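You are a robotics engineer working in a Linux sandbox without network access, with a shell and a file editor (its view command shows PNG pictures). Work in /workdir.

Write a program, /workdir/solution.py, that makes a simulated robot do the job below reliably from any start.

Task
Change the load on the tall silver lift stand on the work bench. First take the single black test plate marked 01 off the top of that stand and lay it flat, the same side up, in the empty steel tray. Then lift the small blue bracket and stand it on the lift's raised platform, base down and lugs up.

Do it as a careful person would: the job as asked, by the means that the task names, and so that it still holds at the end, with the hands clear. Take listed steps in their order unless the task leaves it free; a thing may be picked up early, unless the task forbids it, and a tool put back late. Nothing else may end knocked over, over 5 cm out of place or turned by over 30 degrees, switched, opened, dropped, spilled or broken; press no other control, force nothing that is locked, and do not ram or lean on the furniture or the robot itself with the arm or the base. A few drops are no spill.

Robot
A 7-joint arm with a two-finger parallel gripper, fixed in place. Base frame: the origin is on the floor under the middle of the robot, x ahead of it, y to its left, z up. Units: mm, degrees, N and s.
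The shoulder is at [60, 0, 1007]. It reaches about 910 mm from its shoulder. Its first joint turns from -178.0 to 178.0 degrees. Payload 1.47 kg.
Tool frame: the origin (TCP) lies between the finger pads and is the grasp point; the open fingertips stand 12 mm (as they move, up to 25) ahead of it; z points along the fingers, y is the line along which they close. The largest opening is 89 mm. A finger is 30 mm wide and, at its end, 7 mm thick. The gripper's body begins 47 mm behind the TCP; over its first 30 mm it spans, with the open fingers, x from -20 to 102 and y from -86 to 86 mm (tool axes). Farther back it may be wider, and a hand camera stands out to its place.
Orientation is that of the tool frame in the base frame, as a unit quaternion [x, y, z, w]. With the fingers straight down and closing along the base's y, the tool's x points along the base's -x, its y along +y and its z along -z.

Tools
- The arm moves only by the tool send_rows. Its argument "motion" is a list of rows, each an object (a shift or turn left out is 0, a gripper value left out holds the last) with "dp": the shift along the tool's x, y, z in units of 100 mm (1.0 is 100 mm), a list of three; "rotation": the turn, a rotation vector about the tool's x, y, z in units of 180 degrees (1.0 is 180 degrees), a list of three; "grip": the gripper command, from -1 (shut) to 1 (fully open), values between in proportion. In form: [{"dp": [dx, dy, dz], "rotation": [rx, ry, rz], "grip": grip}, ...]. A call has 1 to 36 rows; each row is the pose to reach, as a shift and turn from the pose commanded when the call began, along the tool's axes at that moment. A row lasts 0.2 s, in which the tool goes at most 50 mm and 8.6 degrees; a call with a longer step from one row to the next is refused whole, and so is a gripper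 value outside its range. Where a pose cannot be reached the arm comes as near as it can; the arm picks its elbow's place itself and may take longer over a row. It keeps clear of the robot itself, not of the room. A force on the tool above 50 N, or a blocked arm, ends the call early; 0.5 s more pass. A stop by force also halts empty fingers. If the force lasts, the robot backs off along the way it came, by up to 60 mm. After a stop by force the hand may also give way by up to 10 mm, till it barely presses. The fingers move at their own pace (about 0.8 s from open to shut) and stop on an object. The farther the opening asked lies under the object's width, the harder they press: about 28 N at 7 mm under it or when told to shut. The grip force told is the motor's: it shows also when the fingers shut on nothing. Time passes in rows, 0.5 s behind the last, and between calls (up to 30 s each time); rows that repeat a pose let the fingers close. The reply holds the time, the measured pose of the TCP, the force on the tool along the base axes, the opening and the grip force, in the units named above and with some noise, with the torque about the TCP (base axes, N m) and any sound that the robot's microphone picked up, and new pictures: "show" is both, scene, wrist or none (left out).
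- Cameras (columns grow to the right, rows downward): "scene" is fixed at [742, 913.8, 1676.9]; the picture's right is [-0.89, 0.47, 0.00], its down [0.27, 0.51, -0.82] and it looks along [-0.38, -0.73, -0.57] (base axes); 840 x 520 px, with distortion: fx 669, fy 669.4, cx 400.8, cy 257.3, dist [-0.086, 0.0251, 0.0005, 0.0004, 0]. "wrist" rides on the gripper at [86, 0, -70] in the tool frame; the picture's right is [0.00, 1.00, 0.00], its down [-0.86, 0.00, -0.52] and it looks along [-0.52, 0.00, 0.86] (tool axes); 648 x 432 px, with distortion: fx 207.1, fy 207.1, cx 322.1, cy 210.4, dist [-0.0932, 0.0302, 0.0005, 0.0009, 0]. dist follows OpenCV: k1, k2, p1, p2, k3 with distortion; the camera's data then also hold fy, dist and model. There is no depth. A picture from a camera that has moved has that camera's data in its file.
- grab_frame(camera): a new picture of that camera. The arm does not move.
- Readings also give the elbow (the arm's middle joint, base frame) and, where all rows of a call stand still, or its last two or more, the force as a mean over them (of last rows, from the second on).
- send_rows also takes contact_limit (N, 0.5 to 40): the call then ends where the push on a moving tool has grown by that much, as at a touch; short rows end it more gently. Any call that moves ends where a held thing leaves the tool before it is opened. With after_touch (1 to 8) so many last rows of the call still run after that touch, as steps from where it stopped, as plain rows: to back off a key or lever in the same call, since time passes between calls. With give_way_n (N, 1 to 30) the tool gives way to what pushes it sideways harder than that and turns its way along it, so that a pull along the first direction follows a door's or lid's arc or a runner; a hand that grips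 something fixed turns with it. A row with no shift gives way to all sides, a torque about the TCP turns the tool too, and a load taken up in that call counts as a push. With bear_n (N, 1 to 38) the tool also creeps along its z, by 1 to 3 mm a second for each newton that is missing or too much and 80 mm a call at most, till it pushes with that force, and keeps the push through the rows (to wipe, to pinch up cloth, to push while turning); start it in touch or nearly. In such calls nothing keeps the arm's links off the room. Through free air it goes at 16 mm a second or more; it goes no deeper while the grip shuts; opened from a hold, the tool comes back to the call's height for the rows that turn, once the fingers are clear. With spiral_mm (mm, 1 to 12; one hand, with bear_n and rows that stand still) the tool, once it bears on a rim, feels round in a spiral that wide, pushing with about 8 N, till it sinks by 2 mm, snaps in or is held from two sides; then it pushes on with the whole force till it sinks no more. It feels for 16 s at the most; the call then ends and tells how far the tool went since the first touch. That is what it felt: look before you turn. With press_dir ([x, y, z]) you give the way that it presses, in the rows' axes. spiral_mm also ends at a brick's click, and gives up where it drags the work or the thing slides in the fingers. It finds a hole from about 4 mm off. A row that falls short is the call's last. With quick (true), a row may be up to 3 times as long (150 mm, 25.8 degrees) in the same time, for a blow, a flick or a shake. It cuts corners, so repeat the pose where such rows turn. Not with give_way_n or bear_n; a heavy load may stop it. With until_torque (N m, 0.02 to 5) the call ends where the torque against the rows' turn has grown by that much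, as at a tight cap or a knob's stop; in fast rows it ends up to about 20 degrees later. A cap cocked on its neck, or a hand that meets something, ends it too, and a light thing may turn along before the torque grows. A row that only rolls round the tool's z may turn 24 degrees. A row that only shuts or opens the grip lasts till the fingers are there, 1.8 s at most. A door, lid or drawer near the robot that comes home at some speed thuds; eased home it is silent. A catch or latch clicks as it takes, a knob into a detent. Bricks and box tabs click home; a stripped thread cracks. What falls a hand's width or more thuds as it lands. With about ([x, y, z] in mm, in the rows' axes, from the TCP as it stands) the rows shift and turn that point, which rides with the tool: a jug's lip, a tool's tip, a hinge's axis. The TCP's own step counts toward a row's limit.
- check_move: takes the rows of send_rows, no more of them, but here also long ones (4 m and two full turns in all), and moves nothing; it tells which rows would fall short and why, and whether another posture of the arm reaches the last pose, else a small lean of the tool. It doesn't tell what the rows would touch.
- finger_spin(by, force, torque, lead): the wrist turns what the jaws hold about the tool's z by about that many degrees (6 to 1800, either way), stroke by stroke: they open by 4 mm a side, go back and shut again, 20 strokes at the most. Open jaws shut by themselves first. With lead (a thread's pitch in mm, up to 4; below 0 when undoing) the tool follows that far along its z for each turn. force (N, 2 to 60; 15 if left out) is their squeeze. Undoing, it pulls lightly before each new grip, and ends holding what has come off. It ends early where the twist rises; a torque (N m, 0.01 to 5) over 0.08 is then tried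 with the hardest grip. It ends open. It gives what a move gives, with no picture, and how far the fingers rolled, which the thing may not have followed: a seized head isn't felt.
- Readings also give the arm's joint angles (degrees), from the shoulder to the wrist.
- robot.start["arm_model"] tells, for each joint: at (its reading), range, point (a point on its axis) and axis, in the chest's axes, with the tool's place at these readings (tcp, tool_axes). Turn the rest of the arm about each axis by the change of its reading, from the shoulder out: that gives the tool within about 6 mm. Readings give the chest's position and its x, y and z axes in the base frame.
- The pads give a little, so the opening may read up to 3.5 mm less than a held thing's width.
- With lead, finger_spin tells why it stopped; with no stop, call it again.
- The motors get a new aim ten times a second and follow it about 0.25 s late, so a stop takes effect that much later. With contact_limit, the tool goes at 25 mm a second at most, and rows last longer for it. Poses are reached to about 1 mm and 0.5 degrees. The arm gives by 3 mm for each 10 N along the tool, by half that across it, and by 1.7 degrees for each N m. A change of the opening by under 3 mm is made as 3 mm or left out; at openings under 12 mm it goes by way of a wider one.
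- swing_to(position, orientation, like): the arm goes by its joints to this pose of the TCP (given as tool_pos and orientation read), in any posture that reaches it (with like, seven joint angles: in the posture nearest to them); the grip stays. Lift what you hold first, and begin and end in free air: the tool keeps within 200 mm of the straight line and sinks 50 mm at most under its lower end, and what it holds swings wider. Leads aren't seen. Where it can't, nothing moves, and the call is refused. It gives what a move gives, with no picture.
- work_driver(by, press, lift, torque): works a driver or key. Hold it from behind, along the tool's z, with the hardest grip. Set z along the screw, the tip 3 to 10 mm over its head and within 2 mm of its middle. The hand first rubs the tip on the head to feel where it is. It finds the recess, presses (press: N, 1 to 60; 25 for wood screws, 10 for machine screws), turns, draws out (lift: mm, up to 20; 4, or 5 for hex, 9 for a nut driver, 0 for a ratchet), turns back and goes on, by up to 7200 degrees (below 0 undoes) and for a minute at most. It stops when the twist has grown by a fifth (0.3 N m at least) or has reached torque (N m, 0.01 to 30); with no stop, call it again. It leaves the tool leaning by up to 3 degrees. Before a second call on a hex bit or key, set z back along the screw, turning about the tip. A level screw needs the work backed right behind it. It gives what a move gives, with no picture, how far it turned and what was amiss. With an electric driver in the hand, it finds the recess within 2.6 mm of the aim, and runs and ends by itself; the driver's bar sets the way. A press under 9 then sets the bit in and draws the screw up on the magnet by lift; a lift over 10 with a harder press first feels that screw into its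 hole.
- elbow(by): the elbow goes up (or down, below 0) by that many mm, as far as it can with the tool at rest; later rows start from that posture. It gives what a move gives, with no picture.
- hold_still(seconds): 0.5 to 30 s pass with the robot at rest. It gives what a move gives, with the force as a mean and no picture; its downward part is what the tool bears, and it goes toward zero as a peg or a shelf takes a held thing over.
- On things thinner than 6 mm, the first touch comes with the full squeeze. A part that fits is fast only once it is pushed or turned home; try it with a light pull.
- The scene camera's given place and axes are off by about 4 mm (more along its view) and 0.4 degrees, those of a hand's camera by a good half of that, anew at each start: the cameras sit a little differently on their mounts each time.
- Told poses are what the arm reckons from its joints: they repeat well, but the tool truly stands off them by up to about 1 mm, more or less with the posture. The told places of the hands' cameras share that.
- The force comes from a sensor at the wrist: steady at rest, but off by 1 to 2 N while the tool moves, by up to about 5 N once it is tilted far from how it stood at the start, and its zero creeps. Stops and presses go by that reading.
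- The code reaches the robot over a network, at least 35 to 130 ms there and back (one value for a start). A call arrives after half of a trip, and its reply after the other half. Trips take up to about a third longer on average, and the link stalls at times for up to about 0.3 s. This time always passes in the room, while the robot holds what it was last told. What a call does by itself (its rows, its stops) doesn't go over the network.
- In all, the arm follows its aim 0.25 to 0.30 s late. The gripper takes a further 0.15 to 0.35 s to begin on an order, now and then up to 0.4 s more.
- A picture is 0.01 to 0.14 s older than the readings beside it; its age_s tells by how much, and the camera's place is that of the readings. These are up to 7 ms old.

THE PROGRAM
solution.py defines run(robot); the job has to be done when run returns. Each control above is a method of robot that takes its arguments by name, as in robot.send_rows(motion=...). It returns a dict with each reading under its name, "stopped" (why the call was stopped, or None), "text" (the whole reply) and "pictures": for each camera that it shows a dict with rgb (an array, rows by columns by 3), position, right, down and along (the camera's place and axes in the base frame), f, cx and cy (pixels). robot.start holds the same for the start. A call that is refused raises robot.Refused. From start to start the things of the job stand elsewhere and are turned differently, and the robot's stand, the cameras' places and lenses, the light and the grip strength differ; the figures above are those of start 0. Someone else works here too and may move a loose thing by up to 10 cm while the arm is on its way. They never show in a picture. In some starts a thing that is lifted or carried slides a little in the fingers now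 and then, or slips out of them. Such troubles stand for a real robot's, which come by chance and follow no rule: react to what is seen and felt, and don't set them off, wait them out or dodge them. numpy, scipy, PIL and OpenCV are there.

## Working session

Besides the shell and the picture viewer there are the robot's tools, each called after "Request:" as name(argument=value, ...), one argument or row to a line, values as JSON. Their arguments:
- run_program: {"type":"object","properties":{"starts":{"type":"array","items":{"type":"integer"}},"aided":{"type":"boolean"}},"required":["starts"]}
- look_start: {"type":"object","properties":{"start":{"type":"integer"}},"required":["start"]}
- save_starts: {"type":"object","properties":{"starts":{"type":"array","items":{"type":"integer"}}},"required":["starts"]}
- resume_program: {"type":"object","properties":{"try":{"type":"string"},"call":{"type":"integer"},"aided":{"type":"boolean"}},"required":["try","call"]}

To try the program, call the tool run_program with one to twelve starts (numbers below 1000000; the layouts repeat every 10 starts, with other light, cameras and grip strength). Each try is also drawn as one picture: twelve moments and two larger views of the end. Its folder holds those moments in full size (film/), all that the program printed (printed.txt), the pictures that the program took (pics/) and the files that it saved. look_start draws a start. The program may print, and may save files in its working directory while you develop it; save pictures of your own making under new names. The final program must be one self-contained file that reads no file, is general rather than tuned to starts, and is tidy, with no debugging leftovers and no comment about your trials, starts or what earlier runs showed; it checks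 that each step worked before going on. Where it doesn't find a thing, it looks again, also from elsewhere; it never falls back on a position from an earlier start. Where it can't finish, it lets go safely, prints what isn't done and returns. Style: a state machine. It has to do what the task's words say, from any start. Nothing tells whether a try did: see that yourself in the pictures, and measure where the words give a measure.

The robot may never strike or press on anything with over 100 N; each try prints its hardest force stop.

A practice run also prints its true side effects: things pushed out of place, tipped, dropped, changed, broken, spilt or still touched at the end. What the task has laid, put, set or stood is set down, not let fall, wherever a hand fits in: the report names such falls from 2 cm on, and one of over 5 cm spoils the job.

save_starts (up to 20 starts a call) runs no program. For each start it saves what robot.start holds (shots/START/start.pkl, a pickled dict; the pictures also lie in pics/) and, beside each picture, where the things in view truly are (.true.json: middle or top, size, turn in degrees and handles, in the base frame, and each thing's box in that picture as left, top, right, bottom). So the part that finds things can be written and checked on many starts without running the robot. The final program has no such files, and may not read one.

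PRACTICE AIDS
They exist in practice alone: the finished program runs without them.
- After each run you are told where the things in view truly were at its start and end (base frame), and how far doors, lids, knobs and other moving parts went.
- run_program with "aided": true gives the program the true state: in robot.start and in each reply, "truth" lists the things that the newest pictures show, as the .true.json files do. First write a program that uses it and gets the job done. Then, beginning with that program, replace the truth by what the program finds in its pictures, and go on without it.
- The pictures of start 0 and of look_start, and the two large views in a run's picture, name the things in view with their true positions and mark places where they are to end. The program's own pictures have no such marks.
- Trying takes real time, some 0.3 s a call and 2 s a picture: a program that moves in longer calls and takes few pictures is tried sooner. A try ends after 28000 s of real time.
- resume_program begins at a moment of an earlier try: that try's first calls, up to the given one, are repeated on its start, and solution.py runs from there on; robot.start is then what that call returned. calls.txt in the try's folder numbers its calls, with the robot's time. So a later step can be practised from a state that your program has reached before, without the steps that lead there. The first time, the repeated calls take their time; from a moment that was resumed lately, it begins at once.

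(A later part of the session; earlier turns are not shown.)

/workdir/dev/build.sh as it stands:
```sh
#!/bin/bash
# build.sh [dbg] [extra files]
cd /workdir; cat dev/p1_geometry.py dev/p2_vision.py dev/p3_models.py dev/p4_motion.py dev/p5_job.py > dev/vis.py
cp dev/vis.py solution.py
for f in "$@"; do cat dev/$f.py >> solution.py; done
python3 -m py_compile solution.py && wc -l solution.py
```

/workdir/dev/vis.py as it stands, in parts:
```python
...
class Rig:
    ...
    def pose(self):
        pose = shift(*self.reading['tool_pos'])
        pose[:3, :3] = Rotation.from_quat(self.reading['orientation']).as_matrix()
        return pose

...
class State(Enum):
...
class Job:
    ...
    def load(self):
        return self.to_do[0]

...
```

```bash
cd /workdir && grep -v '^\s*$' runs/034_start74/printed.txt | cut -c1-200 | grep -E '^(<<|[A-Z]+:| END)|PLAN' | head -150; for r in 029_start74 030_start78 031_start78 028_start75 028_start76 028_start77 028_start79 028_start70 028_start71 028_start72 028_start73 028_start86; do echo "== $r"; grep -v '^\s*$' runs/$r/printed.txt | grep -E '^(<< (inspect|lower|pick)|[A-Z]+:|FORCED)' | sed -E 's/cpu [0-9.]+ //; s/\[[^]]*\] yaw [-0-9.]+ slope [0-9.]+//' | cut -c1-140; done
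```

```text
<< search cpu 3.5 the test plate [440.9 438.7 905.5] yaw 31.7 slope 0.0 TRUE [441.0, 439.0, 906.0] -58.0 tilt 0 [904.0, 909.0]
<< inspect cpu 1.9 the test plate [440.5 439.7 905.5] yaw 31.9 slope 0.0 TRUE [441.0, 439.0, 906.0] -58.0 tilt 0 [904.0, 909.0]
   PLAN pick az -148 tilt 0 width 80.0 at [ 0.   0.  13.3] cost 5.17 J [  51.    7.    4.   86.   -0.   86. -158.]
<< refit_load cpu 0.1 the test plate [440.3 439.2 905.5] yaw 31.8 slope 0.0 TRUE [441.0, 439.0, 906.0] -58.0 tilt 0 [904.0, 909.0]
<< pick cpu 1.4 the test plate [440.3 439.2 905.5] yaw 31.8 slope 0.0 TRUE [441.0, 438.0, 933.0] -58.0 tilt 0 [930.0, 936.0]
<< lower cpu 0.0 the test plate [440.3 439.2 905.5] yaw 31.8 slope 0.0 TRUE [442.0, 439.0, 906.0] -58.0 tilt 0 [904.0, 909.0]
<< check cpu 0.1 the test plate [440.8 439.  905.5] yaw 31.9 slope 0.0 TRUE [442.0, 439.0, 906.0] -58.0 tilt 0 [904.0, 909.0]
<< inspect cpu 0.0 the test plate [440.8 439.  905.5] yaw 31.9 slope 0.0 TRUE [442.0, 439.0, 906.0] -58.0 tilt 0 [904.0, 909.0]
<< inspect cpu 1.3 the blue bracket [573.3 -14.2 900. ] yaw 6.6 slope 0.0 TRUE [573.0, -15.0, 919.0] 7.0 tilt 0 [900.0, 938.0]
   PLAN pick az 7 tilt 40 width 28 at [-6.9  0.  31.2] cost 1.61 J [-19. -21.  14. 132.  23.  31. -26.]
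<< refit_load cpu 0.1 the blue bracket [573.3 -14.2 900. ] yaw 6.6 slope 0.0 TRUE [478.0, 11.0, 919.0] 11.0 tilt 0 [900.0, 938.0]
<< pick cpu 4.6 the blue bracket [573.3 -14.2 900. ] yaw 6.6 slope 0.0 TRUE [478.0, 11.0, 919.0] 11.0 tilt 0 [900.0, 938.0]
PICK: the blue bracket is not where it was
<< inspect cpu 1.2 the blue bracket [476.3  16.  898.5] yaw 3.7 slope 6.2 TRUE [478.0, 11.0, 919.0] 11.0 tilt 0 [900.0, 938.0]
<< inspect cpu 1.3 the blue bracket [477.5  11.5 900. ] yaw 10.7 slope 0.0 TRUE [478.0, 11.0, 919.0] 11.0 tilt 0 [900.0, 938.0]
   PLAN pick az -169 tilt 40 width 28 at [ 6.9 -0.  31.2] cost 3.55 J [-138.  -51.   97.   56.   26.  139.  137.]
<< refit_load cpu 0.1 the blue bracket [477.2  11.2 900. ] yaw 10.4 slope 0.0 TRUE [478.0, 11.0, 919.0] 11.0 tilt 0 [900.0, 938.0]
<< pick cpu 3.9 the blue bracket [477.2  11.2 900. ] yaw 10.4 slope 0.0 TRUE [478.0, 10.0, 983.0] 11.0 tilt 0 [964.0, 1002.0]
   PLAN place final True [ 555.7  474.8 1246.2] az 45 tilt 40 cost 0.98 J [30. -8. 12. 90.  4. 57. -3.]
<< carry cpu 0.3 the blue bracket [477.2  11.2 900. ] yaw 10.4 slope 0.0 TRUE [485.0, 150.0, 919.0] 66.0 tilt 1 [900.0, 939.0]
CARRY: the blue bracket left the fingers
<< inspect cpu 0.9 the blue bracket [484.9 150.5 900. ] yaw 66.0 slope 0.0 TRUE [485.0, 150.0, 919.0] 66.0 tilt 0 [900.0, 938.0]
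   PLAN pick az 66 tilt 40 width 28 at [-6.9  0.  31.2] cost 1.77 J [  7. -23.  -3. 129.  40.  59. -78.]
<< refit_load cpu 0.1 the blue bracket [484.4 150.6 900. ] yaw 66.3 slope 0.0 TRUE [485.0, 150.0, 919.0] 66.0 tilt 0 [900.0, 938.0]
<< pick cpu 3.1 the blue bracket [484.4 150.6 900. ] yaw 66.3 slope 0.0 TRUE [485.0, 150.0, 984.0] 67.0 tilt 0 [965.0, 1003.0]
   PLAN place final True [ 556.   475.5 1245.7] az 45 tilt 40 cost 0.65 J [43. -7.  0. 89.  2. 58. -2.]
<< carry cpu 0.2 the blue bracket [484.4 150.6 900. ] yaw 66.3 slope 0.0 TRUE [487.0, 197.0, 919.0] 65.0 tilt 0 [900.0, 938.0]
CARRY: the blue bracket left the fingers
<< inspect cpu 1.0 the blue bracket [486.3 197.4 900. ] yaw 64.2 slope 0.0 TRUE [487.0, 197.0, 919.0] 65.0 tilt 0 [900.0, 938.0]
<< inspect cpu 1.0 the blue bracket [486.6 197.8 900. ] yaw 64.4 slope 0.0 TRUE [487.0, 197.0, 919.0] 65.0 tilt 0 [900.0, 938.0]
   PLAN pick az 64 tilt 40 width 28 at [-6.9  0.  31.2] cost 1.76 J [ 16. -22.  -3. 129.  38.  52. -70.]
<< refit_load cpu 0.1 the blue bracket [486.  197.6 900. ] yaw 64.7 slope 0.0 TRUE [487.0, 197.0, 919.0] 65.0 tilt 0 [900.0, 938.0]
<< pick cpu 3.4 the blue bracket [486.  197.6 900. ] yaw 64.7 slope 0.0 TRUE [486.0, 199.0, 919.0] 68.0 tilt 0 [900.0, 938.0]
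PICK: the blue bracket left the fingers
<< inspect cpu 1.3 the blue bracket [485.4 199.6 900. ] yaw 67.7 slope 0.0 TRUE [486.0, 199.0, 919.0] 68.0 tilt 0 [900.0, 938.0]
   PLAN pick az 68 tilt 40 width 28 at [-6.9  0.  31.2] cost 1.79 J [ 15. -21.  -3. 128.  39.  55. -73.]
<< refit_load cpu 0.1 the blue bracket [485.1 199.6 900. ] yaw 67.9 slope 0.0 TRUE [486.0, 199.0, 919.0] 68.0 tilt 0 [900.0, 938.0]
<< pick cpu 4.1 the blue bracket [485.1 199.6 900. ] yaw 67.9 slope 0.0 TRUE [483.0, 196.0, 919.0] 71.0 tilt 0 [900.0, 938.0]
PICK: the blue bracket left the fingers
<< inspect cpu 1.5 the blue bracket [482.7 197.  900. ] yaw 70.9 slope 0.0 TRUE [483.0, 196.0, 919.0] 71.0 tilt 0 [900.0, 938.0]
   PLAN pick az 71 tilt 40 width 28 at [-6.9  0.  31.2] cost 1.79 J [ 13. -20.  -3. 127.  40.  58. -77.]
<< refit_load cpu 0.1 the blue bracket [482.2 197.  900. ] yaw 71.0 slope 0.0 TRUE [483.0, 196.0, 919.0] 71.0 tilt 0 [900.0, 938.0]
<< pick cpu 4.0 the blue bracket [482.2 197.  900. ] yaw 71.0 slope 0.0 TRUE [483.0, 196.0, 984.0] 71.0 tilt 0 [965.0, 1003.0]
   PLAN place final True [ 556.7  475.7 1245.3] az 45 tilt 39 cost 0.73 J [43. -6.  0. 87.  1. 60. -2.]
<< carry cpu 0.4 the blue bracket [482.2 197.  900. ] yaw 71.0 slope 0.0 TRUE [561.0, 479.0, 1266.0] 45.0 tilt 0 [1246.0, 1285.0]
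<< lower cpu 0.0 the blue bracket [ 560.6  478.9 1213.7] yaw 44.9 slope 0.0 TRUE [561.0, 478.0, 1232.0] 45.0 tilt 0 [1213.0, 1251.0]
<< check cpu 0.2 the blue bracket [ 560.4  478.4 1212. ] yaw 44.5 slope 0.0 TRUE [561.0, 478.0, 1232.0] 45.0 tilt 0 [1213.0, 1251.0]
<< review cpu 0.3 the blue bracket [ 560.4  478.4 1212. ] yaw 44.5 slope 0.0 TRUE [561.0, 478.0, 1232.0] 45.0 tilt 0 [1213.0, 1251.0]
 END {'SURVEY': 1, 'SEARCH': 2, 'INSPECT': 10, 'PICK': 7, 'CARRY': 3, 'LOWER': 2, 'CHECK': 2, 'REVIEW': 1} todo []                                                                                      
== 029_start74
<< inspect the test plate  TRUE [404.0, 394.0, 917.0] -56.0 tilt 15 [904.0, 930.0]
<< pick the test plate  TRUE [405.0, 396.0, 917.0] -56.0 tilt 15 [904.0, 929.0]
PICK: the test plate left the fingers
<< inspect the test plate  TRUE [405.0, 396.0, 917.0] -56.0 tilt 15 [904.0, 929.0]
<< pick the test plate  TRUE [406.0, 396.0, 981.0] -57.0 tilt 15 [968.0, 994.0]
<< lower the test plate  TRUE [405.0, 449.0, 906.0] -58.0 tilt 0 [904.0, 909.0]
<< inspect the test plate  TRUE [405.0, 449.0, 906.0] -58.0 tilt 0 [904.0, 909.0]
<< inspect the blue bracket  TRUE [573.0, -15.0, 919.0] 7.0 tilt 0 [900.0, 938.0]
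<< pick the blue bracket  TRUE [478.0, 11.0, 919.0] 9.0 tilt 0 [900.0, 938.0]
PICK: the blue bracket is not where it was
<< inspect the blue bracket  TRUE [478.0, 11.0, 919.0] 9.0 tilt 0 [900.0, 938.0]
<< inspect the blue bracket  TRUE [478.0, 11.0, 919.0] 9.0 tilt 0 [900.0, 938.0]
<< pick the blue bracket  TRUE [478.0, 10.0, 983.0] 9.0 tilt 0 [964.0, 1002.0]
CARRY: the blue bracket left the fingers
<< inspect the blue bracket  TRUE [491.0, 259.0, 919.0] 46.0 tilt 0 [900.0, 938.0]
<< inspect the blue bracket  TRUE [491.0, 259.0, 919.0] 46.0 tilt 0 [900.0, 938.0]
<< pick the blue bracket  TRUE [474.0, 256.0, 919.0] 41.0 tilt 0 [900.0, 938.0]
PICK: the blue bracket left the fingers
<< inspect the blue bracket  TRUE [474.0, 256.0, 919.0] 41.0 tilt 0 [900.0, 938.0]
<< pick the blue bracket  TRUE [473.0, 256.0, 984.0] 41.0 tilt 0 [965.0, 1004.0]
<< lower the blue bracket  TRUE [562.0, 479.0, 1232.0] 44.0 tilt 0 [1213.0, 1251.0]
== 030_start78
<< inspect the test plate  TRUE [271.0, 424.0, 917.0] -16.0 tilt 14 [904.0, 929.0]
<< pick the test plate  TRUE [271.0, 424.0, 917.0] -16.0 tilt 14 [904.0, 929.0]
PICK: there is no way to grip the test plate
SLIDE: the fingertips did not come down on the test plate
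<< inspect the test plate  TRUE [249.0, 423.0, 906.0] -6.0 tilt 0 [904.0, 909.0]
<< pick the test plate  TRUE [249.0, 423.0, 917.0] -5.0 tilt 0 [915.0, 920.0]
<< lower the test plate  TRUE [249.0, 423.0, 906.0] -5.0 tilt 0 [904.0, 909.0]
CHECK: the plate is not seen face up in the tray
<< inspect the test plate  TRUE [249.0, 423.0, 906.0] -5.0 tilt 0 [904.0, 909.0]
<< inspect the test plate  TRUE [249.0, 423.0, 906.0] -5.0 tilt 0 [904.0, 909.0]
<< inspect the blue bracket  TRUE [321.0, 270.0, 919.0] -34.0 tilt 0 [900.0, 938.0]
<< pick the blue bracket  TRUE [320.0, 271.0, 958.0] -34.0 tilt 0 [939.0, 977.0]
<< lower the blue bracket  TRUE [323.0, 269.0, 919.0] -33.0 tilt 0 [900.0, 938.0]
<< inspect the blue bracket  TRUE [323.0, 269.0, 919.0] -33.0 tilt 0 [900.0, 938.0]
<< pick the blue bracket  TRUE [322.0, 270.0, 969.0] -32.0 tilt 1 [950.0, 988.0]
<< lower the blue bracket  TRUE [323.0, 270.0, 919.0] -33.0 tilt 0 [900.0, 938.0]
<< inspect the blue bracket  TRUE [323.0, 270.0, 919.0] -33.0 tilt 0 [900.0, 938.0]
<< pick the blue bracket  TRUE [322.0, 270.0, 984.0] -33.0 tilt 0 [965.0, 1003.0]
<< lower the blue bracket  TRUE [597.0, 515.0, 1232.0] -135.0 tilt 0 [1213.0, 1251.0]
== 031_start78
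<< inspect the test plate  TRUE [271.0, 424.0, 917.0] -16.0 tilt 14 [904.0, 929.0]
<< pick the test plate  TRUE [271.0, 424.0, 917.0] -16.0 tilt 14 [904.0, 929.0]
PICK: there is no way to grip the test plate
<< inspect the test plate  TRUE [224.0, 419.0, 906.0] 3.0 tilt 0 [904.0, 909.0]
<< pick the test plate  TRUE [223.0, 418.0, 917.0] 3.0 tilt 0 [915.0, 920.0]
<< lower the test plate  TRUE [224.0, 419.0, 906.0] 3.0 tilt 0 [904.0, 909.0]
<< inspect the test plate  TRUE [224.0, 419.0, 906.0] 3.0 tilt 0 [904.0, 909.0]
<< inspect the blue bracket  TRUE [321.0, 270.0, 919.0] -34.0 tilt 0 [900.0, 938.0]
<< pick the blue bracket  TRUE [322.0, 270.0, 984.0] -33.0 tilt 0 [965.0, 1003.0]
<< lower the blue bracket  TRUE [597.0, 514.0, 1232.0] -135.0 tilt 0 [1213.0, 1251.0]
== 028_start75
<< pick the test plate  TRUE [476.0, 387.0, 1256.0] -43.0 tilt 1 [1253.0, 1259.0]
FORCED DROP the test plate row 13 of 18 at [337.4 378.9 998. ]
CARRY: the test plate left the fingers
<< inspect the test plate  TRUE [343.0, 380.0, 906.0] 40.0 tilt 0 [904.0, 909.0]
<< pick the test plate  TRUE [343.0, 380.0, 917.0] 40.0 tilt 0 [914.0, 919.0]
<< lower the test plate  TRUE [343.0, 380.0, 906.0] 40.0 tilt 0 [904.0, 909.0]
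<< inspect the blue bracket  TRUE [532.0, 77.0, 919.0] -17.0 tilt 0 [900.0, 938.0]
<< pick the blue bracket  TRUE [533.0, 74.0, 919.0] -20.0 tilt 0 [900.0, 938.0]
PICK: the blue bracket left the fingers
<< inspect the blue bracket  TRUE [533.0, 74.0, 919.0] -20.0 tilt 0 [900.0, 938.0]
<< pick the blue bracket  TRUE [529.0, 74.0, 919.0] -21.0 tilt 0 [900.0, 938.0]
PICK: the blue bracket left the fingers
<< inspect the blue bracket  TRUE [529.0, 74.0, 919.0] -21.0 tilt 0 [900.0, 938.0]
<< pick the blue bracket  TRUE [529.0, 74.0, 983.0] -21.0 tilt 1 [964.0, 1002.0]
FORCED DROP the blue bracket row 1 of 17 at [ 515.5  116.5 1033.3]
CARRY: the blue bracket left the fingers
<< inspect the blue bracket  TRUE [517.0, 94.0, 919.0] -13.0 tilt 0 [900.0, 938.0]
<< pick the blue bracket  TRUE [518.0, 94.0, 985.0] -13.0 tilt 0 [966.0, 1004.0]
<< lower the blue bracket  TRUE [562.0, 479.0, 1232.0] 45.0 tilt 0 [1213.0, 1251.0]
== 028_start76
<< pick the test plate  TRUE [442.0, 350.0, 1259.0] -42.0 tilt 0 [1256.0, 1262.0]
FORCED DROP the test plate row 14 of 18 at [180.9 374.8 989.9]
CARRY: the test plate left the fingers
<< inspect the test plate  TRUE [193.0, 374.0, 906.0] 42.0 tilt 0 [904.0, 909.0]
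<< pick the test plate  TRUE [191.0, 374.0, 906.0] 42.0 tilt 0 [904.0, 909.0]
PICK: the test plate left the fingers
<< inspect the test plate  TRUE [192.0, 373.0, 906.0] 42.0 tilt 0 [904.0, 909.0]
<< pick the test plate  TRUE [191.0, 374.0, 906.0] 42.0 tilt 0 [904.0, 909.0]
PICK: the test plate left the fingers
<< inspect the test plate  TRUE [191.0, 374.0, 906.0] 42.0 tilt 0 [904.0, 909.0]
<< pick the test plate  TRUE [192.0, 373.0, 918.0] 43.0 tilt 0 [916.0, 921.0]
<< lower the test plate  TRUE [193.0, 374.0, 906.0] 43.0 tilt 0 [904.0, 909.0]
<< inspect the blue bracket  TRUE [245.0, 234.0, 919.0] -140.0 tilt 0 [900.0, 938.0]
<< pick the blue bracket  TRUE [293.0, 266.0, 919.0] -140.0 tilt 0 [900.0, 938.0]
PICK: the blue bracket is not where it was
<< inspect the blue bracket  TRUE [293.0, 266.0, 919.0] -140.0 tilt 0 [900.0, 938.0]
<< inspect the blue bracket  TRUE [293.0, 266.0, 919.0] -140.0 tilt 0 [900.0, 938.0]
<< pick the blue bracket  TRUE [293.0, 265.0, 919.0] -139.0 tilt 0 [900.0, 938.0]
PICK: the blue bracket left the fingers
<< inspect the blue bracket  TRUE [293.0, 265.0, 919.0] -139.0 tilt 0 [900.0, 938.0]
<< pick the blue bracket  TRUE [293.0, 265.0, 985.0] -139.0 tilt 0 [966.0, 1004.0]
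<< lower the blue bracket  TRUE [385.0, 301.0, 919.0] -138.0 tilt 0 [900.0, 938.0]
<< inspect the blue bracket  TRUE [385.0, 301.0, 919.0] -138.0 tilt 0 [900.0, 938.0]
<< pick the blue bracket  TRUE [385.0, 302.0, 984.0] -138.0 tilt 0 [965.0, 1003.0]
FORCED DROP the blue bracket row 6 of 12 at [ 428.1  340.4 1244.9]
CARRY: the blue bracket left the fingers
<< inspect the blue bracket  TRUE [407.0, 363.0, 919.0] -104.0 tilt 0 [900.0, 938.0]
<< pick the blue bracket  TRUE [407.0, 363.0, 965.0] -103.0 tilt 0 [946.0, 984.0]
<< lower the blue bracket  TRUE [407.0, 364.0, 919.0] -104.0 tilt 0 [900.0, 938.0]
<< inspect the blue bracket  TRUE [407.0, 364.0, 919.0] -104.0 tilt 0 [900.0, 938.0]
<< pick the blue bracket  TRUE [398.0, 379.0, 919.0] -102.0 tilt 0 [900.0, 938.0]
PICK: the blue bracket left the fingers
<< inspect the blue bracket  TRUE [398.0, 379.0, 919.0] -102.0 tilt 0 [900.0, 938.0]
<< pick the blue bracket  TRUE [398.0, 379.0, 984.0] -101.0 tilt 1 [964.0, 1003.0]
<< lower the blue bracket  TRUE [525.0, 441.0, 1232.0] -135.0 tilt 0 [1213.0, 1251.0]
== 028_start77
<< pick the test plate  TRUE [405.0, 388.0, 1257.0] -43.0 tilt 1 [1254.0, 1260.0]
FORCED DROP the test plate row 9 of 20 at [ 329.1  306.4 1084.2]
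CARRY: the test plate left the fingers
<< inspect the test plate  TRUE [327.0, 311.0, 917.0] 25.0 tilt 11 [904.0, 930.0]
<< pick the test plate  TRUE [330.0, 305.0, 980.0] 25.0 tilt 11 [967.0, 993.0]
<< lower the test plate  TRUE [289.0, 266.0, 906.0] 143.0 tilt 0 [904.0, 909.0]
CHECK: the plate is not seen face up in the tray
<< inspect the test plate  TRUE [289.0, 266.0, 906.0] 143.0 tilt 0 [904.0, 909.0]
<< inspect the blue bracket  TRUE [472.0, -52.0, 919.0] -61.0 tilt 0 [900.0, 938.0]
<< pick the blue bracket  TRUE [475.0, -55.0, 919.0] -61.0 tilt 0 [900.0, 938.0]
PICK: the blue bracket left the fingers
<< inspect the blue bracket  TRUE [475.0, -55.0, 919.0] -61.0 tilt 0 [900.0, 938.0]
<< pick the blue bracket  TRUE [476.0, -55.0, 984.0] -62.0 tilt 1 [965.0, 1003.0]
FORCED DROP the blue bracket row 18 of 22 at [ 463.6    6.4 1034.5]
CARRY: the blue bracket left the fingers
<< inspect the blue bracket  TRUE [473.0, -31.0, 919.0] -58.0 tilt 0 [900.0, 938.0]
<< pick the blue bracket  TRUE [473.0, -30.0, 983.0] -58.0 tilt 1 [963.0, 1002.0]
CARRY: the blue bracket left the fingers
<< inspect the blue bracket  TRUE [516.0, 96.0, 914.0] -50.0 tilt 90 [900.0, 928.0]
<< inspect the blue bracket  TRUE [516.0, 96.0, 914.0] -50.0 tilt 90 [900.0, 928.0]
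<< pick the blue bracket  TRUE [516.0, 97.0, 979.0] -51.0 tilt 90 [965.0, 993.0]
CARRY: the blue bracket left the fingers
<< inspect the blue bracket  TRUE [438.0, 200.0, 919.0] -50.0 tilt 0 [900.0, 938.0]
<< inspect the blue bracket  TRUE [438.0, 200.0, 919.0] -50.0 tilt 0 [900.0, 938.0]
<< pick the blue bracket  TRUE [439.0, 201.0, 983.0] -50.0 tilt 0 [964.0, 1002.0]
<< lower the blue bracket  TRUE [490.0, 478.0, 1232.0] 45.0 tilt 0 [1213.0, 1251.0]
== 028_start79
<< pick the test plate  TRUE [476.0, 316.0, 1256.0] -43.0 tilt 1 [1253.0, 1259.0]
FORCED DROP the test plate row 1 of 13 at [ 438.6  324.5 1204.1]
CARRY: the test plate left the fingers
<< inspect the test plate  TRUE [483.0, 332.0, 907.0] -52.0 tilt 7 [900.0, 915.0]
<< pick the test plate  TRUE [483.0, 332.0, 973.0] -52.0 tilt 7 [965.0, 980.0]
<< lower the test plate  TRUE [312.0, 359.0, 906.0] -35.0 tilt 0 [904.0, 909.0]
<< inspect the blue bracket  TRUE [354.0, 35.0, 919.0] -57.0 tilt 0 [900.0, 938.0]
<< pick the blue bracket  TRUE [354.0, 35.0, 984.0] -57.0 tilt 0 [965.0, 1003.0]
FORCED DROP the blue bracket row 0 of 10 at [ 488.7  331.8 1284.9]
CARRY: the blue bracket left the fingers
<< inspect the blue bracket  TRUE [523.0, 374.0, 919.0] -44.0 tilt 0 [900.0, 938.0]
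<< inspect the blue bracket  TRUE [523.0, 374.0, 919.0] -44.0 tilt 0 [900.0, 938.0]
<< pick the blue bracket  TRUE [525.0, 373.0, 984.0] -44.0 tilt 1 [965.0, 1004.0]
<< lower the blue bracket  TRUE [560.0, 408.0, 1232.0] -44.0 tilt 0 [1213.0, 1251.0]
== 028_start70
FORCED DROP the test plate row 4 of 8 at [ 513.7  426.3 1265.2]
<< pick the test plate  TRUE [523.0, 433.0, 902.0] -44.0 tilt 0 [900.0, 905.0]
PICK: the test plate left the fingers
<< inspect the test plate  TRUE [523.0, 433.0, 902.0] -44.0 tilt 0 [900.0, 905.0]
<< pick the test plate  TRUE [522.0, 433.0, 965.0] -43.0 tilt 0 [963.0, 968.0]
<< lower the test plate  TRUE [332.0, 363.0, 906.0] -64.0 tilt 0 [904.0, 909.0]
<< inspect the blue bracket  TRUE [533.0, 88.0, 919.0] 169.0 tilt 0 [900.0, 938.0]
<< pick the blue bracket  TRUE [535.0, 88.0, 983.0] 169.0 tilt 0 [964.0, 1002.0]
CARRY: the blue bracket left the fingers
<< inspect the blue bracket  TRUE [533.0, 115.0, 919.0] -180.0 tilt 0 [900.0, 938.0]
<< pick the blue bracket  TRUE [533.0, 115.0, 984.0] -180.0 tilt 1 [965.0, 1003.0]
FORCED DROP the blue bracket row 2 of 17 at [ 519.8  176.1 1053. ]
CARRY: the blue bracket left the fingers
<< inspect the blue bracket  TRUE [515.0, 274.0, 918.0] -144.0 tilt 135 [879.0, 956.0]
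<< inspect the blue bracket  TRUE [515.0, 274.0, 918.0] -144.0 tilt 135 [879.0, 956.0]
<< pick the blue bracket  TRUE [515.0, 275.0, 982.0] -144.0 tilt 136 [944.0, 1020.0]
<< lower the blue bracket  TRUE [451.0, 191.0, 918.0] 152.0 tilt 135 [879.0, 956.0]
<< inspect the blue bracket  TRUE [451.0, 191.0, 918.0] 152.0 tilt 135 [879.0, 956.0]
<< pick the blue bracket  TRUE [452.0, 191.0, 982.0] 152.0 tilt 135 [944.0, 1020.0]
CARRY: the blue bracket left the fingers
<< inspect the blue bracket  TRUE [505.0, 185.0, 919.0] -60.0 tilt 0 [900.0, 938.0]
<< pick the blue bracket  TRUE [506.0, 186.0, 985.0] -60.0 tilt 0 [966.0, 1004.0]
<< lower the blue bracket  TRUE [598.0, 514.0, 1232.0] 45.0 tilt 0 [1213.0, 1251.0]
== 028_start71
FORCED DROP the test plate row 5 of 8 at [ 474.   314.4 1264.7]
<< pick the test plate  TRUE [476.0, 323.0, 908.0] -39.0 tilt 6 [900.0, 916.0]
PICK: the test plate left the fingers
<< inspect the test plate  TRUE [476.0, 323.0, 908.0] -39.0 tilt 6 [900.0, 916.0]
<< pick the test plate  TRUE [478.0, 322.0, 973.0] -39.0 tilt 7 [965.0, 981.0]
<< lower the test plate  TRUE [215.0, 301.0, 906.0] 30.0 tilt 0 [904.0, 909.0]
<< inspect the blue bracket  TRUE [332.0, 133.0, 919.0] 26.0 tilt 0 [900.0, 938.0]
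<< pick the blue bracket  TRUE [332.0, 133.0, 983.0] 26.0 tilt 1 [964.0, 1003.0]
FORCED DROP the blue bracket row 1 of 5 at [ 328.2  130.6 1090.3]
CARRY: the blue bracket left the fingers
<< inspect the blue bracket  TRUE [342.0, 146.0, 919.0] 26.0 tilt 0 [900.0, 938.0]
<< pick the blue bracket  TRUE [340.0, 145.0, 984.0] 26.0 tilt 0 [965.0, 1003.0]
<< lower the blue bracket  TRUE [563.0, 409.0, 1232.0] 44.0 tilt 0 [1213.0, 1251.0]
== 028_start72
FORCED DROP the test plate row 1 of 8 at [ 481.   395.3 1259.1]
<< pick the test plate  TRUE [510.0, 428.0, 1216.0] -44.0 tilt 0 [1213.0, 1218.0]
PICK: the test plate left the fingers
<< inspect the test plate  TRUE [510.0, 428.0, 1216.0] -44.0 tilt 0 [1213.0, 1218.0]
<< pick the test plate  TRUE [425.0, 336.0, 1258.0] -44.0 tilt 0 [1255.0, 1261.0]
<< lower the test plate  TRUE [327.0, 313.0, 906.0] -40.0 tilt 0 [904.0, 909.0]
<< inspect the blue bracket  TRUE [407.0, 91.0, 919.0] 141.0 tilt 0 [900.0, 938.0]
<< pick the blue bracket  TRUE [407.0, 90.0, 984.0] 141.0 tilt 1 [965.0, 1003.0]
FORCED DROP the blue bracket row 13 of 17 at [ 435.3  344.7 1285.9]
CARRY: the blue bracket left the fingers
<< inspect the blue bracket  TRUE [477.0, 326.0, 919.0] -110.0 tilt 0 [900.0, 938.0]
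<< pick the blue bracket  TRUE [477.0, 325.0, 984.0] -110.0 tilt 1 [964.0, 1003.0]
<< lower the blue bracket  TRUE [527.0, 445.0, 1232.0] -135.0 tilt 0 [1213.0, 1251.0]
== 028_start73
FORCED DROP the test plate row 0 of 8 at [ 462.3  447.5 1256.1]
<< pick the test plate  TRUE [478.0, 465.0, 1216.0] -43.0 tilt 0 [1213.0, 1218.0]
PICK: the test plate left the fingers
<< inspect the test plate  TRUE [478.0, 465.0, 1216.0] -43.0 tilt 0 [1213.0, 1218.0]
<< pick the test plate  TRUE [393.0, 374.0, 1258.0] -42.0 tilt 0 [1255.0, 1261.0]
<< lower the test plate  TRUE [254.0, 459.0, 906.0] -32.0 tilt 0 [904.0, 909.0]
<< inspect the blue bracket  TRUE [394.0, 180.0, 919.0] 42.0 tilt 0 [900.0, 938.0]
<< pick the blue bracket  TRUE [394.0, 181.0, 984.0] 42.0 tilt 0 [965.0, 1003.0]
FORCED DROP the blue bracket row 4 of 10 at [ 468.8  455.1 1280. ]
CARRY: the blue bracket left the fingers
<< inspect the blue bracket  TRUE [418.0, 386.0, 919.0] 60.0 tilt 0 [900.0, 938.0]
INSPECT: the blue bracket is not there
<< inspect the blue bracket  TRUE [418.0, 386.0, 919.0] 60.0 tilt 0 [900.0, 938.0]
<< inspect the blue bracket  TRUE [418.0, 386.0, 919.0] 60.0 tilt 0 [900.0, 938.0]
<< pick the blue bracket  TRUE [418.0, 386.0, 985.0] 60.0 tilt 0 [966.0, 1004.0]
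<< lower the blue bracket  TRUE [491.0, 479.0, 1232.0] 45.0 tilt 0 [1213.0, 1251.0]
== 028_start86
<< pick the test plate  TRUE [441.0, 351.0, 1257.0] -43.0 tilt 0 [1255.0, 1260.0]
FORCED DROP the test plate row 14 of 18 at [180.6 377.7 989.8]
CARRY: the test plate left the fingers
<< inspect the test plate  TRUE [187.0, 379.0, 906.0] 43.0 tilt 0 [904.0, 909.0]
<< pick the test plate  TRUE [187.0, 380.0, 917.0] 44.0 tilt 0 [915.0, 920.0]
<< lower the test plate  TRUE [186.0, 380.0, 906.0] 44.0 tilt 0 [904.0, 909.0]
<< inspect the blue bracket  TRUE [245.0, 234.0, 919.0] -140.0 tilt 0 [900.0, 938.0]
<< pick the blue bracket  TRUE [245.0, 235.0, 985.0] -140.0 tilt 0 [966.0, 1004.0]
FORCED DROP the blue bracket row 0 of 5 at [ 239.   229.8 1064.1]
CARRY: the blue bracket left the fingers
<< inspect the blue bracket  TRUE [225.0, 237.0, 919.0] -125.0 tilt 0 [900.0, 938.0]
<< pick the blue bracket  TRUE [226.0, 237.0, 984.0] -125.0 tilt 1 [964.0, 1003.0]
<< lower the blue bracket  TRUE [526.0, 445.0, 1232.0] 135.0 tilt 0 [1213.0, 1251.0]
```

```bash
cd /workdir && cat > dev/x_reseat.py <<'E'


# each load is set down anew once, without having fallen
_next = Job.next_load; AGAIN = set()
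def _next_load(self):
    if self.load.name not in AGAIN:
        AGAIN.add(self.load.name); print('FORCED reseat of', self.load.name)
        self.load.set_down = False; self.load.leads = [self.load.pose[:3, 3]]
        return State.INSPECT
    return _next(self)
Job.next_load = _next_load
E
dev/build.sh dbg x_reseat
```

```text
1721 solution.py
```

Request:
run_program(
  starts=[80,82,83,84,85,87,88,89],
  aided=true,
)

```text
start 80: the program ran to its end; ended at 233 s after 151 calls; force stops 0; side effects: none; picture: runs/035_start80/film.png
truly, at the start (base frame, mm): black test plate middle [597.0, 514.0, 1216.0], turned -43.0 degrees; parts tray top [333.0, 363.0, 903.0], turned -64.0 degrees; small blue bracket middle [533.0, 88.0, 919.0], turned 169.0 degrees; lift platen top top [597.0, 514.0, 1213.0], turned -45.0 degrees
truly, at the end (base frame, mm): black test plate middle [332.0, 362.0, 906.0], turned -64.0 degrees; parts tray top [333.0, 363.0, 903.0], turned -64.0 degrees; small blue bracket middle [597.0, 516.0, 1232.0], turned -135.0 degrees; lift platen top top [597.0, 514.0, 1213.0], turned -45.0 degrees; lift platen middle [597.0, 514.0, 1180.0], slid to 99.4 (shut 0.0, open 100.0)
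truly, parts that move: lift platen slides from 0 (shut) to 100 (open) mm: 100 at the start, 99.4 to 100 on the way, 99.4 at the end; air start button slides from 0 (shut) to 3 (open) mm: -0 at the start, -0 to -0 on the way, -0 at the end; air vent button slides from 0 (shut) to 3 (open) mm: -0 at the start, -0 to -0 on the way, -0 at the end; lift lever turns from -25 (shut) to 25 (open) degrees: 25 at the start, 25 to 25 on the way, 25 at the end

start 82: the program ran to its end; ended at 196 s after 117 calls; force stops 0; side effects: none; picture: runs/035_start82/film.png
truly, at the start (base frame, mm): black test plate middle [526.0, 443.0, 1216.0], turned -43.0 degrees; parts tray top [327.0, 314.0, 903.0], turned 141.0 degrees; small blue bracket middle [407.0, 91.0, 919.0], turned 141.0 degrees; lift platen top top [526.0, 443.0, 1213.0], turned -45.0 degrees; lift platen middle [526.0, 443.0, 1181.0], slid to 100.0 (shut 0.0, open 100.0)
truly, at the end (base frame, mm): black test plate middle [326.0, 314.0, 906.0], turned -40.0 degrees; parts tray top [327.0, 314.0, 903.0], turned 141.0 degrees; small blue bracket middle [526.0, 444.0, 1232.0], turned -135.0 degrees; lift platen top top [526.0, 443.0, 1213.0], turned -45.0 degrees; lift platen middle [526.0, 443.0, 1181.0], slid to 99.5 (shut 0.0, open 100.0)
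truly, parts that move: lift platen slides from 0 (shut) to 100 (open) mm: 100 at the start, 99.5 to 100 on the way, 99.5 at the end; air start button slides from 0 (shut) to 3 (open) mm: -0 at the start, -0 to -0 on the way, -0 at the end; air vent button slides from 0 (shut) to 3 (open) mm: -0 at the start, -0 to -0 on the way, -0 at the end; lift lever turns from -25 (shut) to 25 (open) degrees: 25 at the start, 25 to 25 on the way, 25 at the end

start 83: the program ran to its end; ended at 256 s after 159 calls; force stops 1, the hardest at 50 N; side effects: none; picture: runs/035_start83/film.png
truly, at the start (base frame, mm): black test plate middle [491.0, 478.0, 1216.0], turned -43.0 degrees; parts tray top [254.0, 459.0, 903.0], turned 58.0 degrees; small blue bracket middle [394.0, 180.0, 919.0], turned 42.0 degrees; lift platen top top [491.0, 478.0, 1213.0], turned -45.0 degrees; lift platen middle [491.0, 478.0, 1181.0], slid to 100.0 (shut 0.0, open 100.0)
truly, at the end (base frame, mm): black test plate middle [235.0, 434.0, 906.0], turned -32.0 degrees; parts tray top [254.0, 460.0, 903.0], turned 58.0 degrees; small blue bracket middle [492.0, 479.0, 1231.0], turned 44.0 degrees; lift platen top top [491.0, 478.0, 1212.0], turned -45.0 degrees; lift platen middle [491.0, 478.0, 1180.0], slid to 98.5 (shut 0.0, open 100.0)
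truly, parts that move: lift platen slides from 0 (shut) to 100 (open) mm: 100 at the start, 98.5 to 100 on the way, 98.5 at the end; air start button slides from 0 (shut) to 3 (open) mm: -0 at the start, -0 to -0 on the way, -0 at the end; air vent button slides from 0 (shut) to 3 (open) mm: -0 at the start, -0 to -0 on the way, -0 at the end; lift lever turns from -25 (shut) to 25 (open) degrees: 25 at the start, 25 to 25 on the way, 25 at the end; pusher slides from 0 (shut) to 112 (open) mm: 0 at the start, 0 to 0 on the way, 0 at the end

start 84: the program ran to its end; ended at 237 s after 149 calls; force stops 0; side effects: none; picture: runs/035_start84/film.png
truly, at the start (base frame, mm): black test plate middle [561.0, 478.0, 1216.0], turned -43.0 degrees; parts tray top [406.0, 450.0, 903.0], turned 123.0 degrees; small blue bracket middle [573.0, -15.0, 919.0], turned 7.0 degrees; lift platen top top [561.0, 478.0, 1213.0], turned -45.0 degrees
truly, at the end (base frame, mm): black test plate middle [403.0, 451.0, 906.0], turned -57.0 degrees; parts tray top [406.0, 450.0, 903.0], turned 123.0 degrees; small blue bracket middle [562.0, 479.0, 1232.0], turned 45.0 degrees; lift platen top top [561.0, 478.0, 1213.0], turned -45.0 degrees; lift platen middle [561.0, 478.0, 1181.0], slid to 99.6 (shut 0.0, open 100.0)
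truly, parts that move: lift platen slides from 0 (shut) to 100 (open) mm: 100 at the start, 99.6 to 100 on the way, 99.6 at the end; air start button slides from 0 (shut) to 3 (open) mm: -0 at the start, -0 to -0 on the way, -0 at the end; air vent button slides from 0 (shut) to 3 (open) mm: -0 at the start, -0 to -0 on the way, -0 at the end; lift lever turns from -25 (shut) to 25 (open) degrees: 25 at the start, 25 to 25 on the way, 25 at the end; stacker lever turns from -25 (shut) to 25 (open) degrees: -25 at the start, -25 to -25 on the way, -25 at the end; lift speed knob turns from 0 (shut) to 180 (open) degrees: 90 at the start, 90 to 90 on the way, 90 at the end

start 85: the program ran to its end; ended at 262 s after 163 calls; force stops 0; side effects: none; picture: runs/035_start85/film.png
truly, at the start (base frame, mm): black test plate middle [561.0, 478.0, 1216.0], turned -43.0 degrees; parts tray top [330.0, 381.0, 903.0], turned -133.0 degrees; small blue bracket middle [532.0, 77.0, 919.0], turned -17.0 degrees; lift platen top top [561.0, 478.0, 1213.0], turned -45.0 degrees
truly, at the end (base frame, mm): black test plate middle [331.0, 381.0, 906.0], turned 47.0 degrees; parts tray top [331.0, 382.0, 903.0], turned -133.0 degrees; small blue bracket middle [562.0, 479.0, 1232.0], turned 46.0 degrees; lift platen top top [561.0, 478.0, 1213.0], turned -45.0 degrees; lift platen middle [561.0, 478.0, 1181.0], slid to 99.6 (shut 0.0, open 100.0)
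truly, parts that move: lift platen slides from 0 (shut) to 100 (open) mm: 100 at the start, 99.5 to 100 on the way, 99.6 at the end; air start button slides from 0 (shut) to 3 (open) mm: -0 at the start, -0 to -0 on the way, -0 at the end; air vent button slides from 0 (shut) to 3 (open) mm: -0 at the start, -0 to -0 on the way, -0 at the end; lift lever turns from -25 (shut) to 25 (open) degrees: 25 at the start, 25 to 25 on the way, 25 at the end

start 87: the program ran to its end; ended at 251 s after 153 calls; force stops 0; side effects: none; picture: runs/035_start87/film.png
truly, at the start (base frame, mm): black test plate middle [491.0, 478.0, 1216.0], turned -43.0 degrees; parts tray top [290.0, 266.0, 903.0], turned 53.0 degrees; small blue bracket middle [472.0, -52.0, 919.0], turned -61.0 degrees; lift platen top top [491.0, 478.0, 1213.0], turned -45.0 degrees
truly, at the end (base frame, mm): black test plate middle [287.0, 266.0, 906.0], turned -126.0 degrees; parts tray top [291.0, 269.0, 903.0], turned 53.0 degrees; small blue bracket middle [489.0, 478.0, 1232.0], turned 45.0 degrees; lift platen top top [491.0, 478.0, 1213.0], turned -45.0 degrees; lift platen middle [491.0, 478.0, 1181.0], slid to 99.6 (shut 0.0, open 100.0)
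truly, parts that move: lift platen slides from 0 (shut) to 100 (open) mm: 100 at the start, 99.6 to 100 on the way, 99.6 at the end; air start button slides from 0 (shut) to 3 (open) mm: -0 at the start, -0 to -0 on the way, -0 at the end; air vent button slides from 0 (shut) to 3 (open) mm: -0 at the start, -0 to -0 on the way, -0 at the end; lift lever turns from -25 (shut) to 25 (open) degrees: 25 at the start, 25 to 25 on the way, 25 at the end

start 88: the program ran to its end; ended at 430 s after 287 calls; force stops 0; side effects: none; picture: runs/035_start88/film.png
truly, at the start (base frame, mm): black test plate middle [597.0, 514.0, 1216.0], turned -43.0 degrees; parts tray top [204.0, 421.0, 903.0], turned 170.0 degrees; small blue bracket middle [321.0, 270.0, 919.0], turned -34.0 degrees; lift platen top top [597.0, 514.0, 1213.0], turned -45.0 degrees
truly, at the end (base frame, mm): black test plate middle [205.0, 423.0, 906.0], turned -101.0 degrees; parts tray top [204.0, 422.0, 903.0], turned 170.0 degrees; small blue bracket middle [598.0, 516.0, 1232.0], turned 45.0 degrees; lift platen top top [597.0, 514.0, 1213.0], turned -45.0 degrees; lift platen middle [597.0, 514.0, 1181.0], slid to 99.5 (shut 0.0, open 100.0)
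truly, parts that move: lift platen slides from 0 (shut) to 100 (open) mm: 100 at the start, 99.5 to 100 on the way, 99.5 at the end; air start button slides from 0 (shut) to 3 (open) mm: -0 at the start, -0 to -0 on the way, -0 at the end; air vent button slides from 0 (shut) to 3 (open) mm: -0 at the start, -0 to -0 on the way, -0 at the end; lift lever turns from -25 (shut) to 25 (open) degrees: 25 at the start, 25 to 25 on the way, 25 at the end; pusher slides from 0 (shut) to 112 (open) mm: 0 at the start, 0 to 0 on the way, 0 at the end

start 89: the program ran to its end; ended at 198 s after 118 calls; force stops 0; side effects: none; picture: runs/035_start89/film.png
truly, at the start (base frame, mm): black test plate middle [561.0, 408.0, 1216.0], turned -43.0 degrees; parts tray top [312.0, 359.0, 903.0], turned -125.0 degrees; small blue bracket middle [354.0, 35.0, 919.0], turned -57.0 degrees; lift platen top top [561.0, 408.0, 1213.0], turned -45.0 degrees; lift platen middle [561.0, 408.0, 1181.0], slid to 100.0 (shut 0.0, open 100.0)
truly, at the end (base frame, mm): black test plate middle [312.0, 359.0, 906.0], turned -35.0 degrees; parts tray top [312.0, 359.0, 903.0], turned -125.0 degrees; small blue bracket middle [561.0, 406.0, 1232.0], turned 45.0 degrees; lift platen top top [561.0, 408.0, 1213.0], turned -45.0 degrees; lift platen middle [561.0, 408.0, 1180.0], slid to 99.4 (shut 0.0, open 100.0)
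truly, parts that move: lift platen slides from 0 (shut) to 100 (open) mm: 100 at the start, 99.4 to 100 on the way, 99.4 at the end; air start button slides from 0 (shut) to 3 (open) mm: -0 at the start, -0 to -0 on the way, -0 at the end; air vent button slides from 0 (shut) to 3 (open) mm: -0 at the start, -0 to -0 on the way, -0 at the end; lift lever turns from -25 (shut) to 25 (open) degrees: 25 at the start, 25 to 25 on the way, 25 at the end; pusher slides from 0 (shut) to 112 (open) mm: 0 at the start, 0 to 0 on the way, 0 at the end
```

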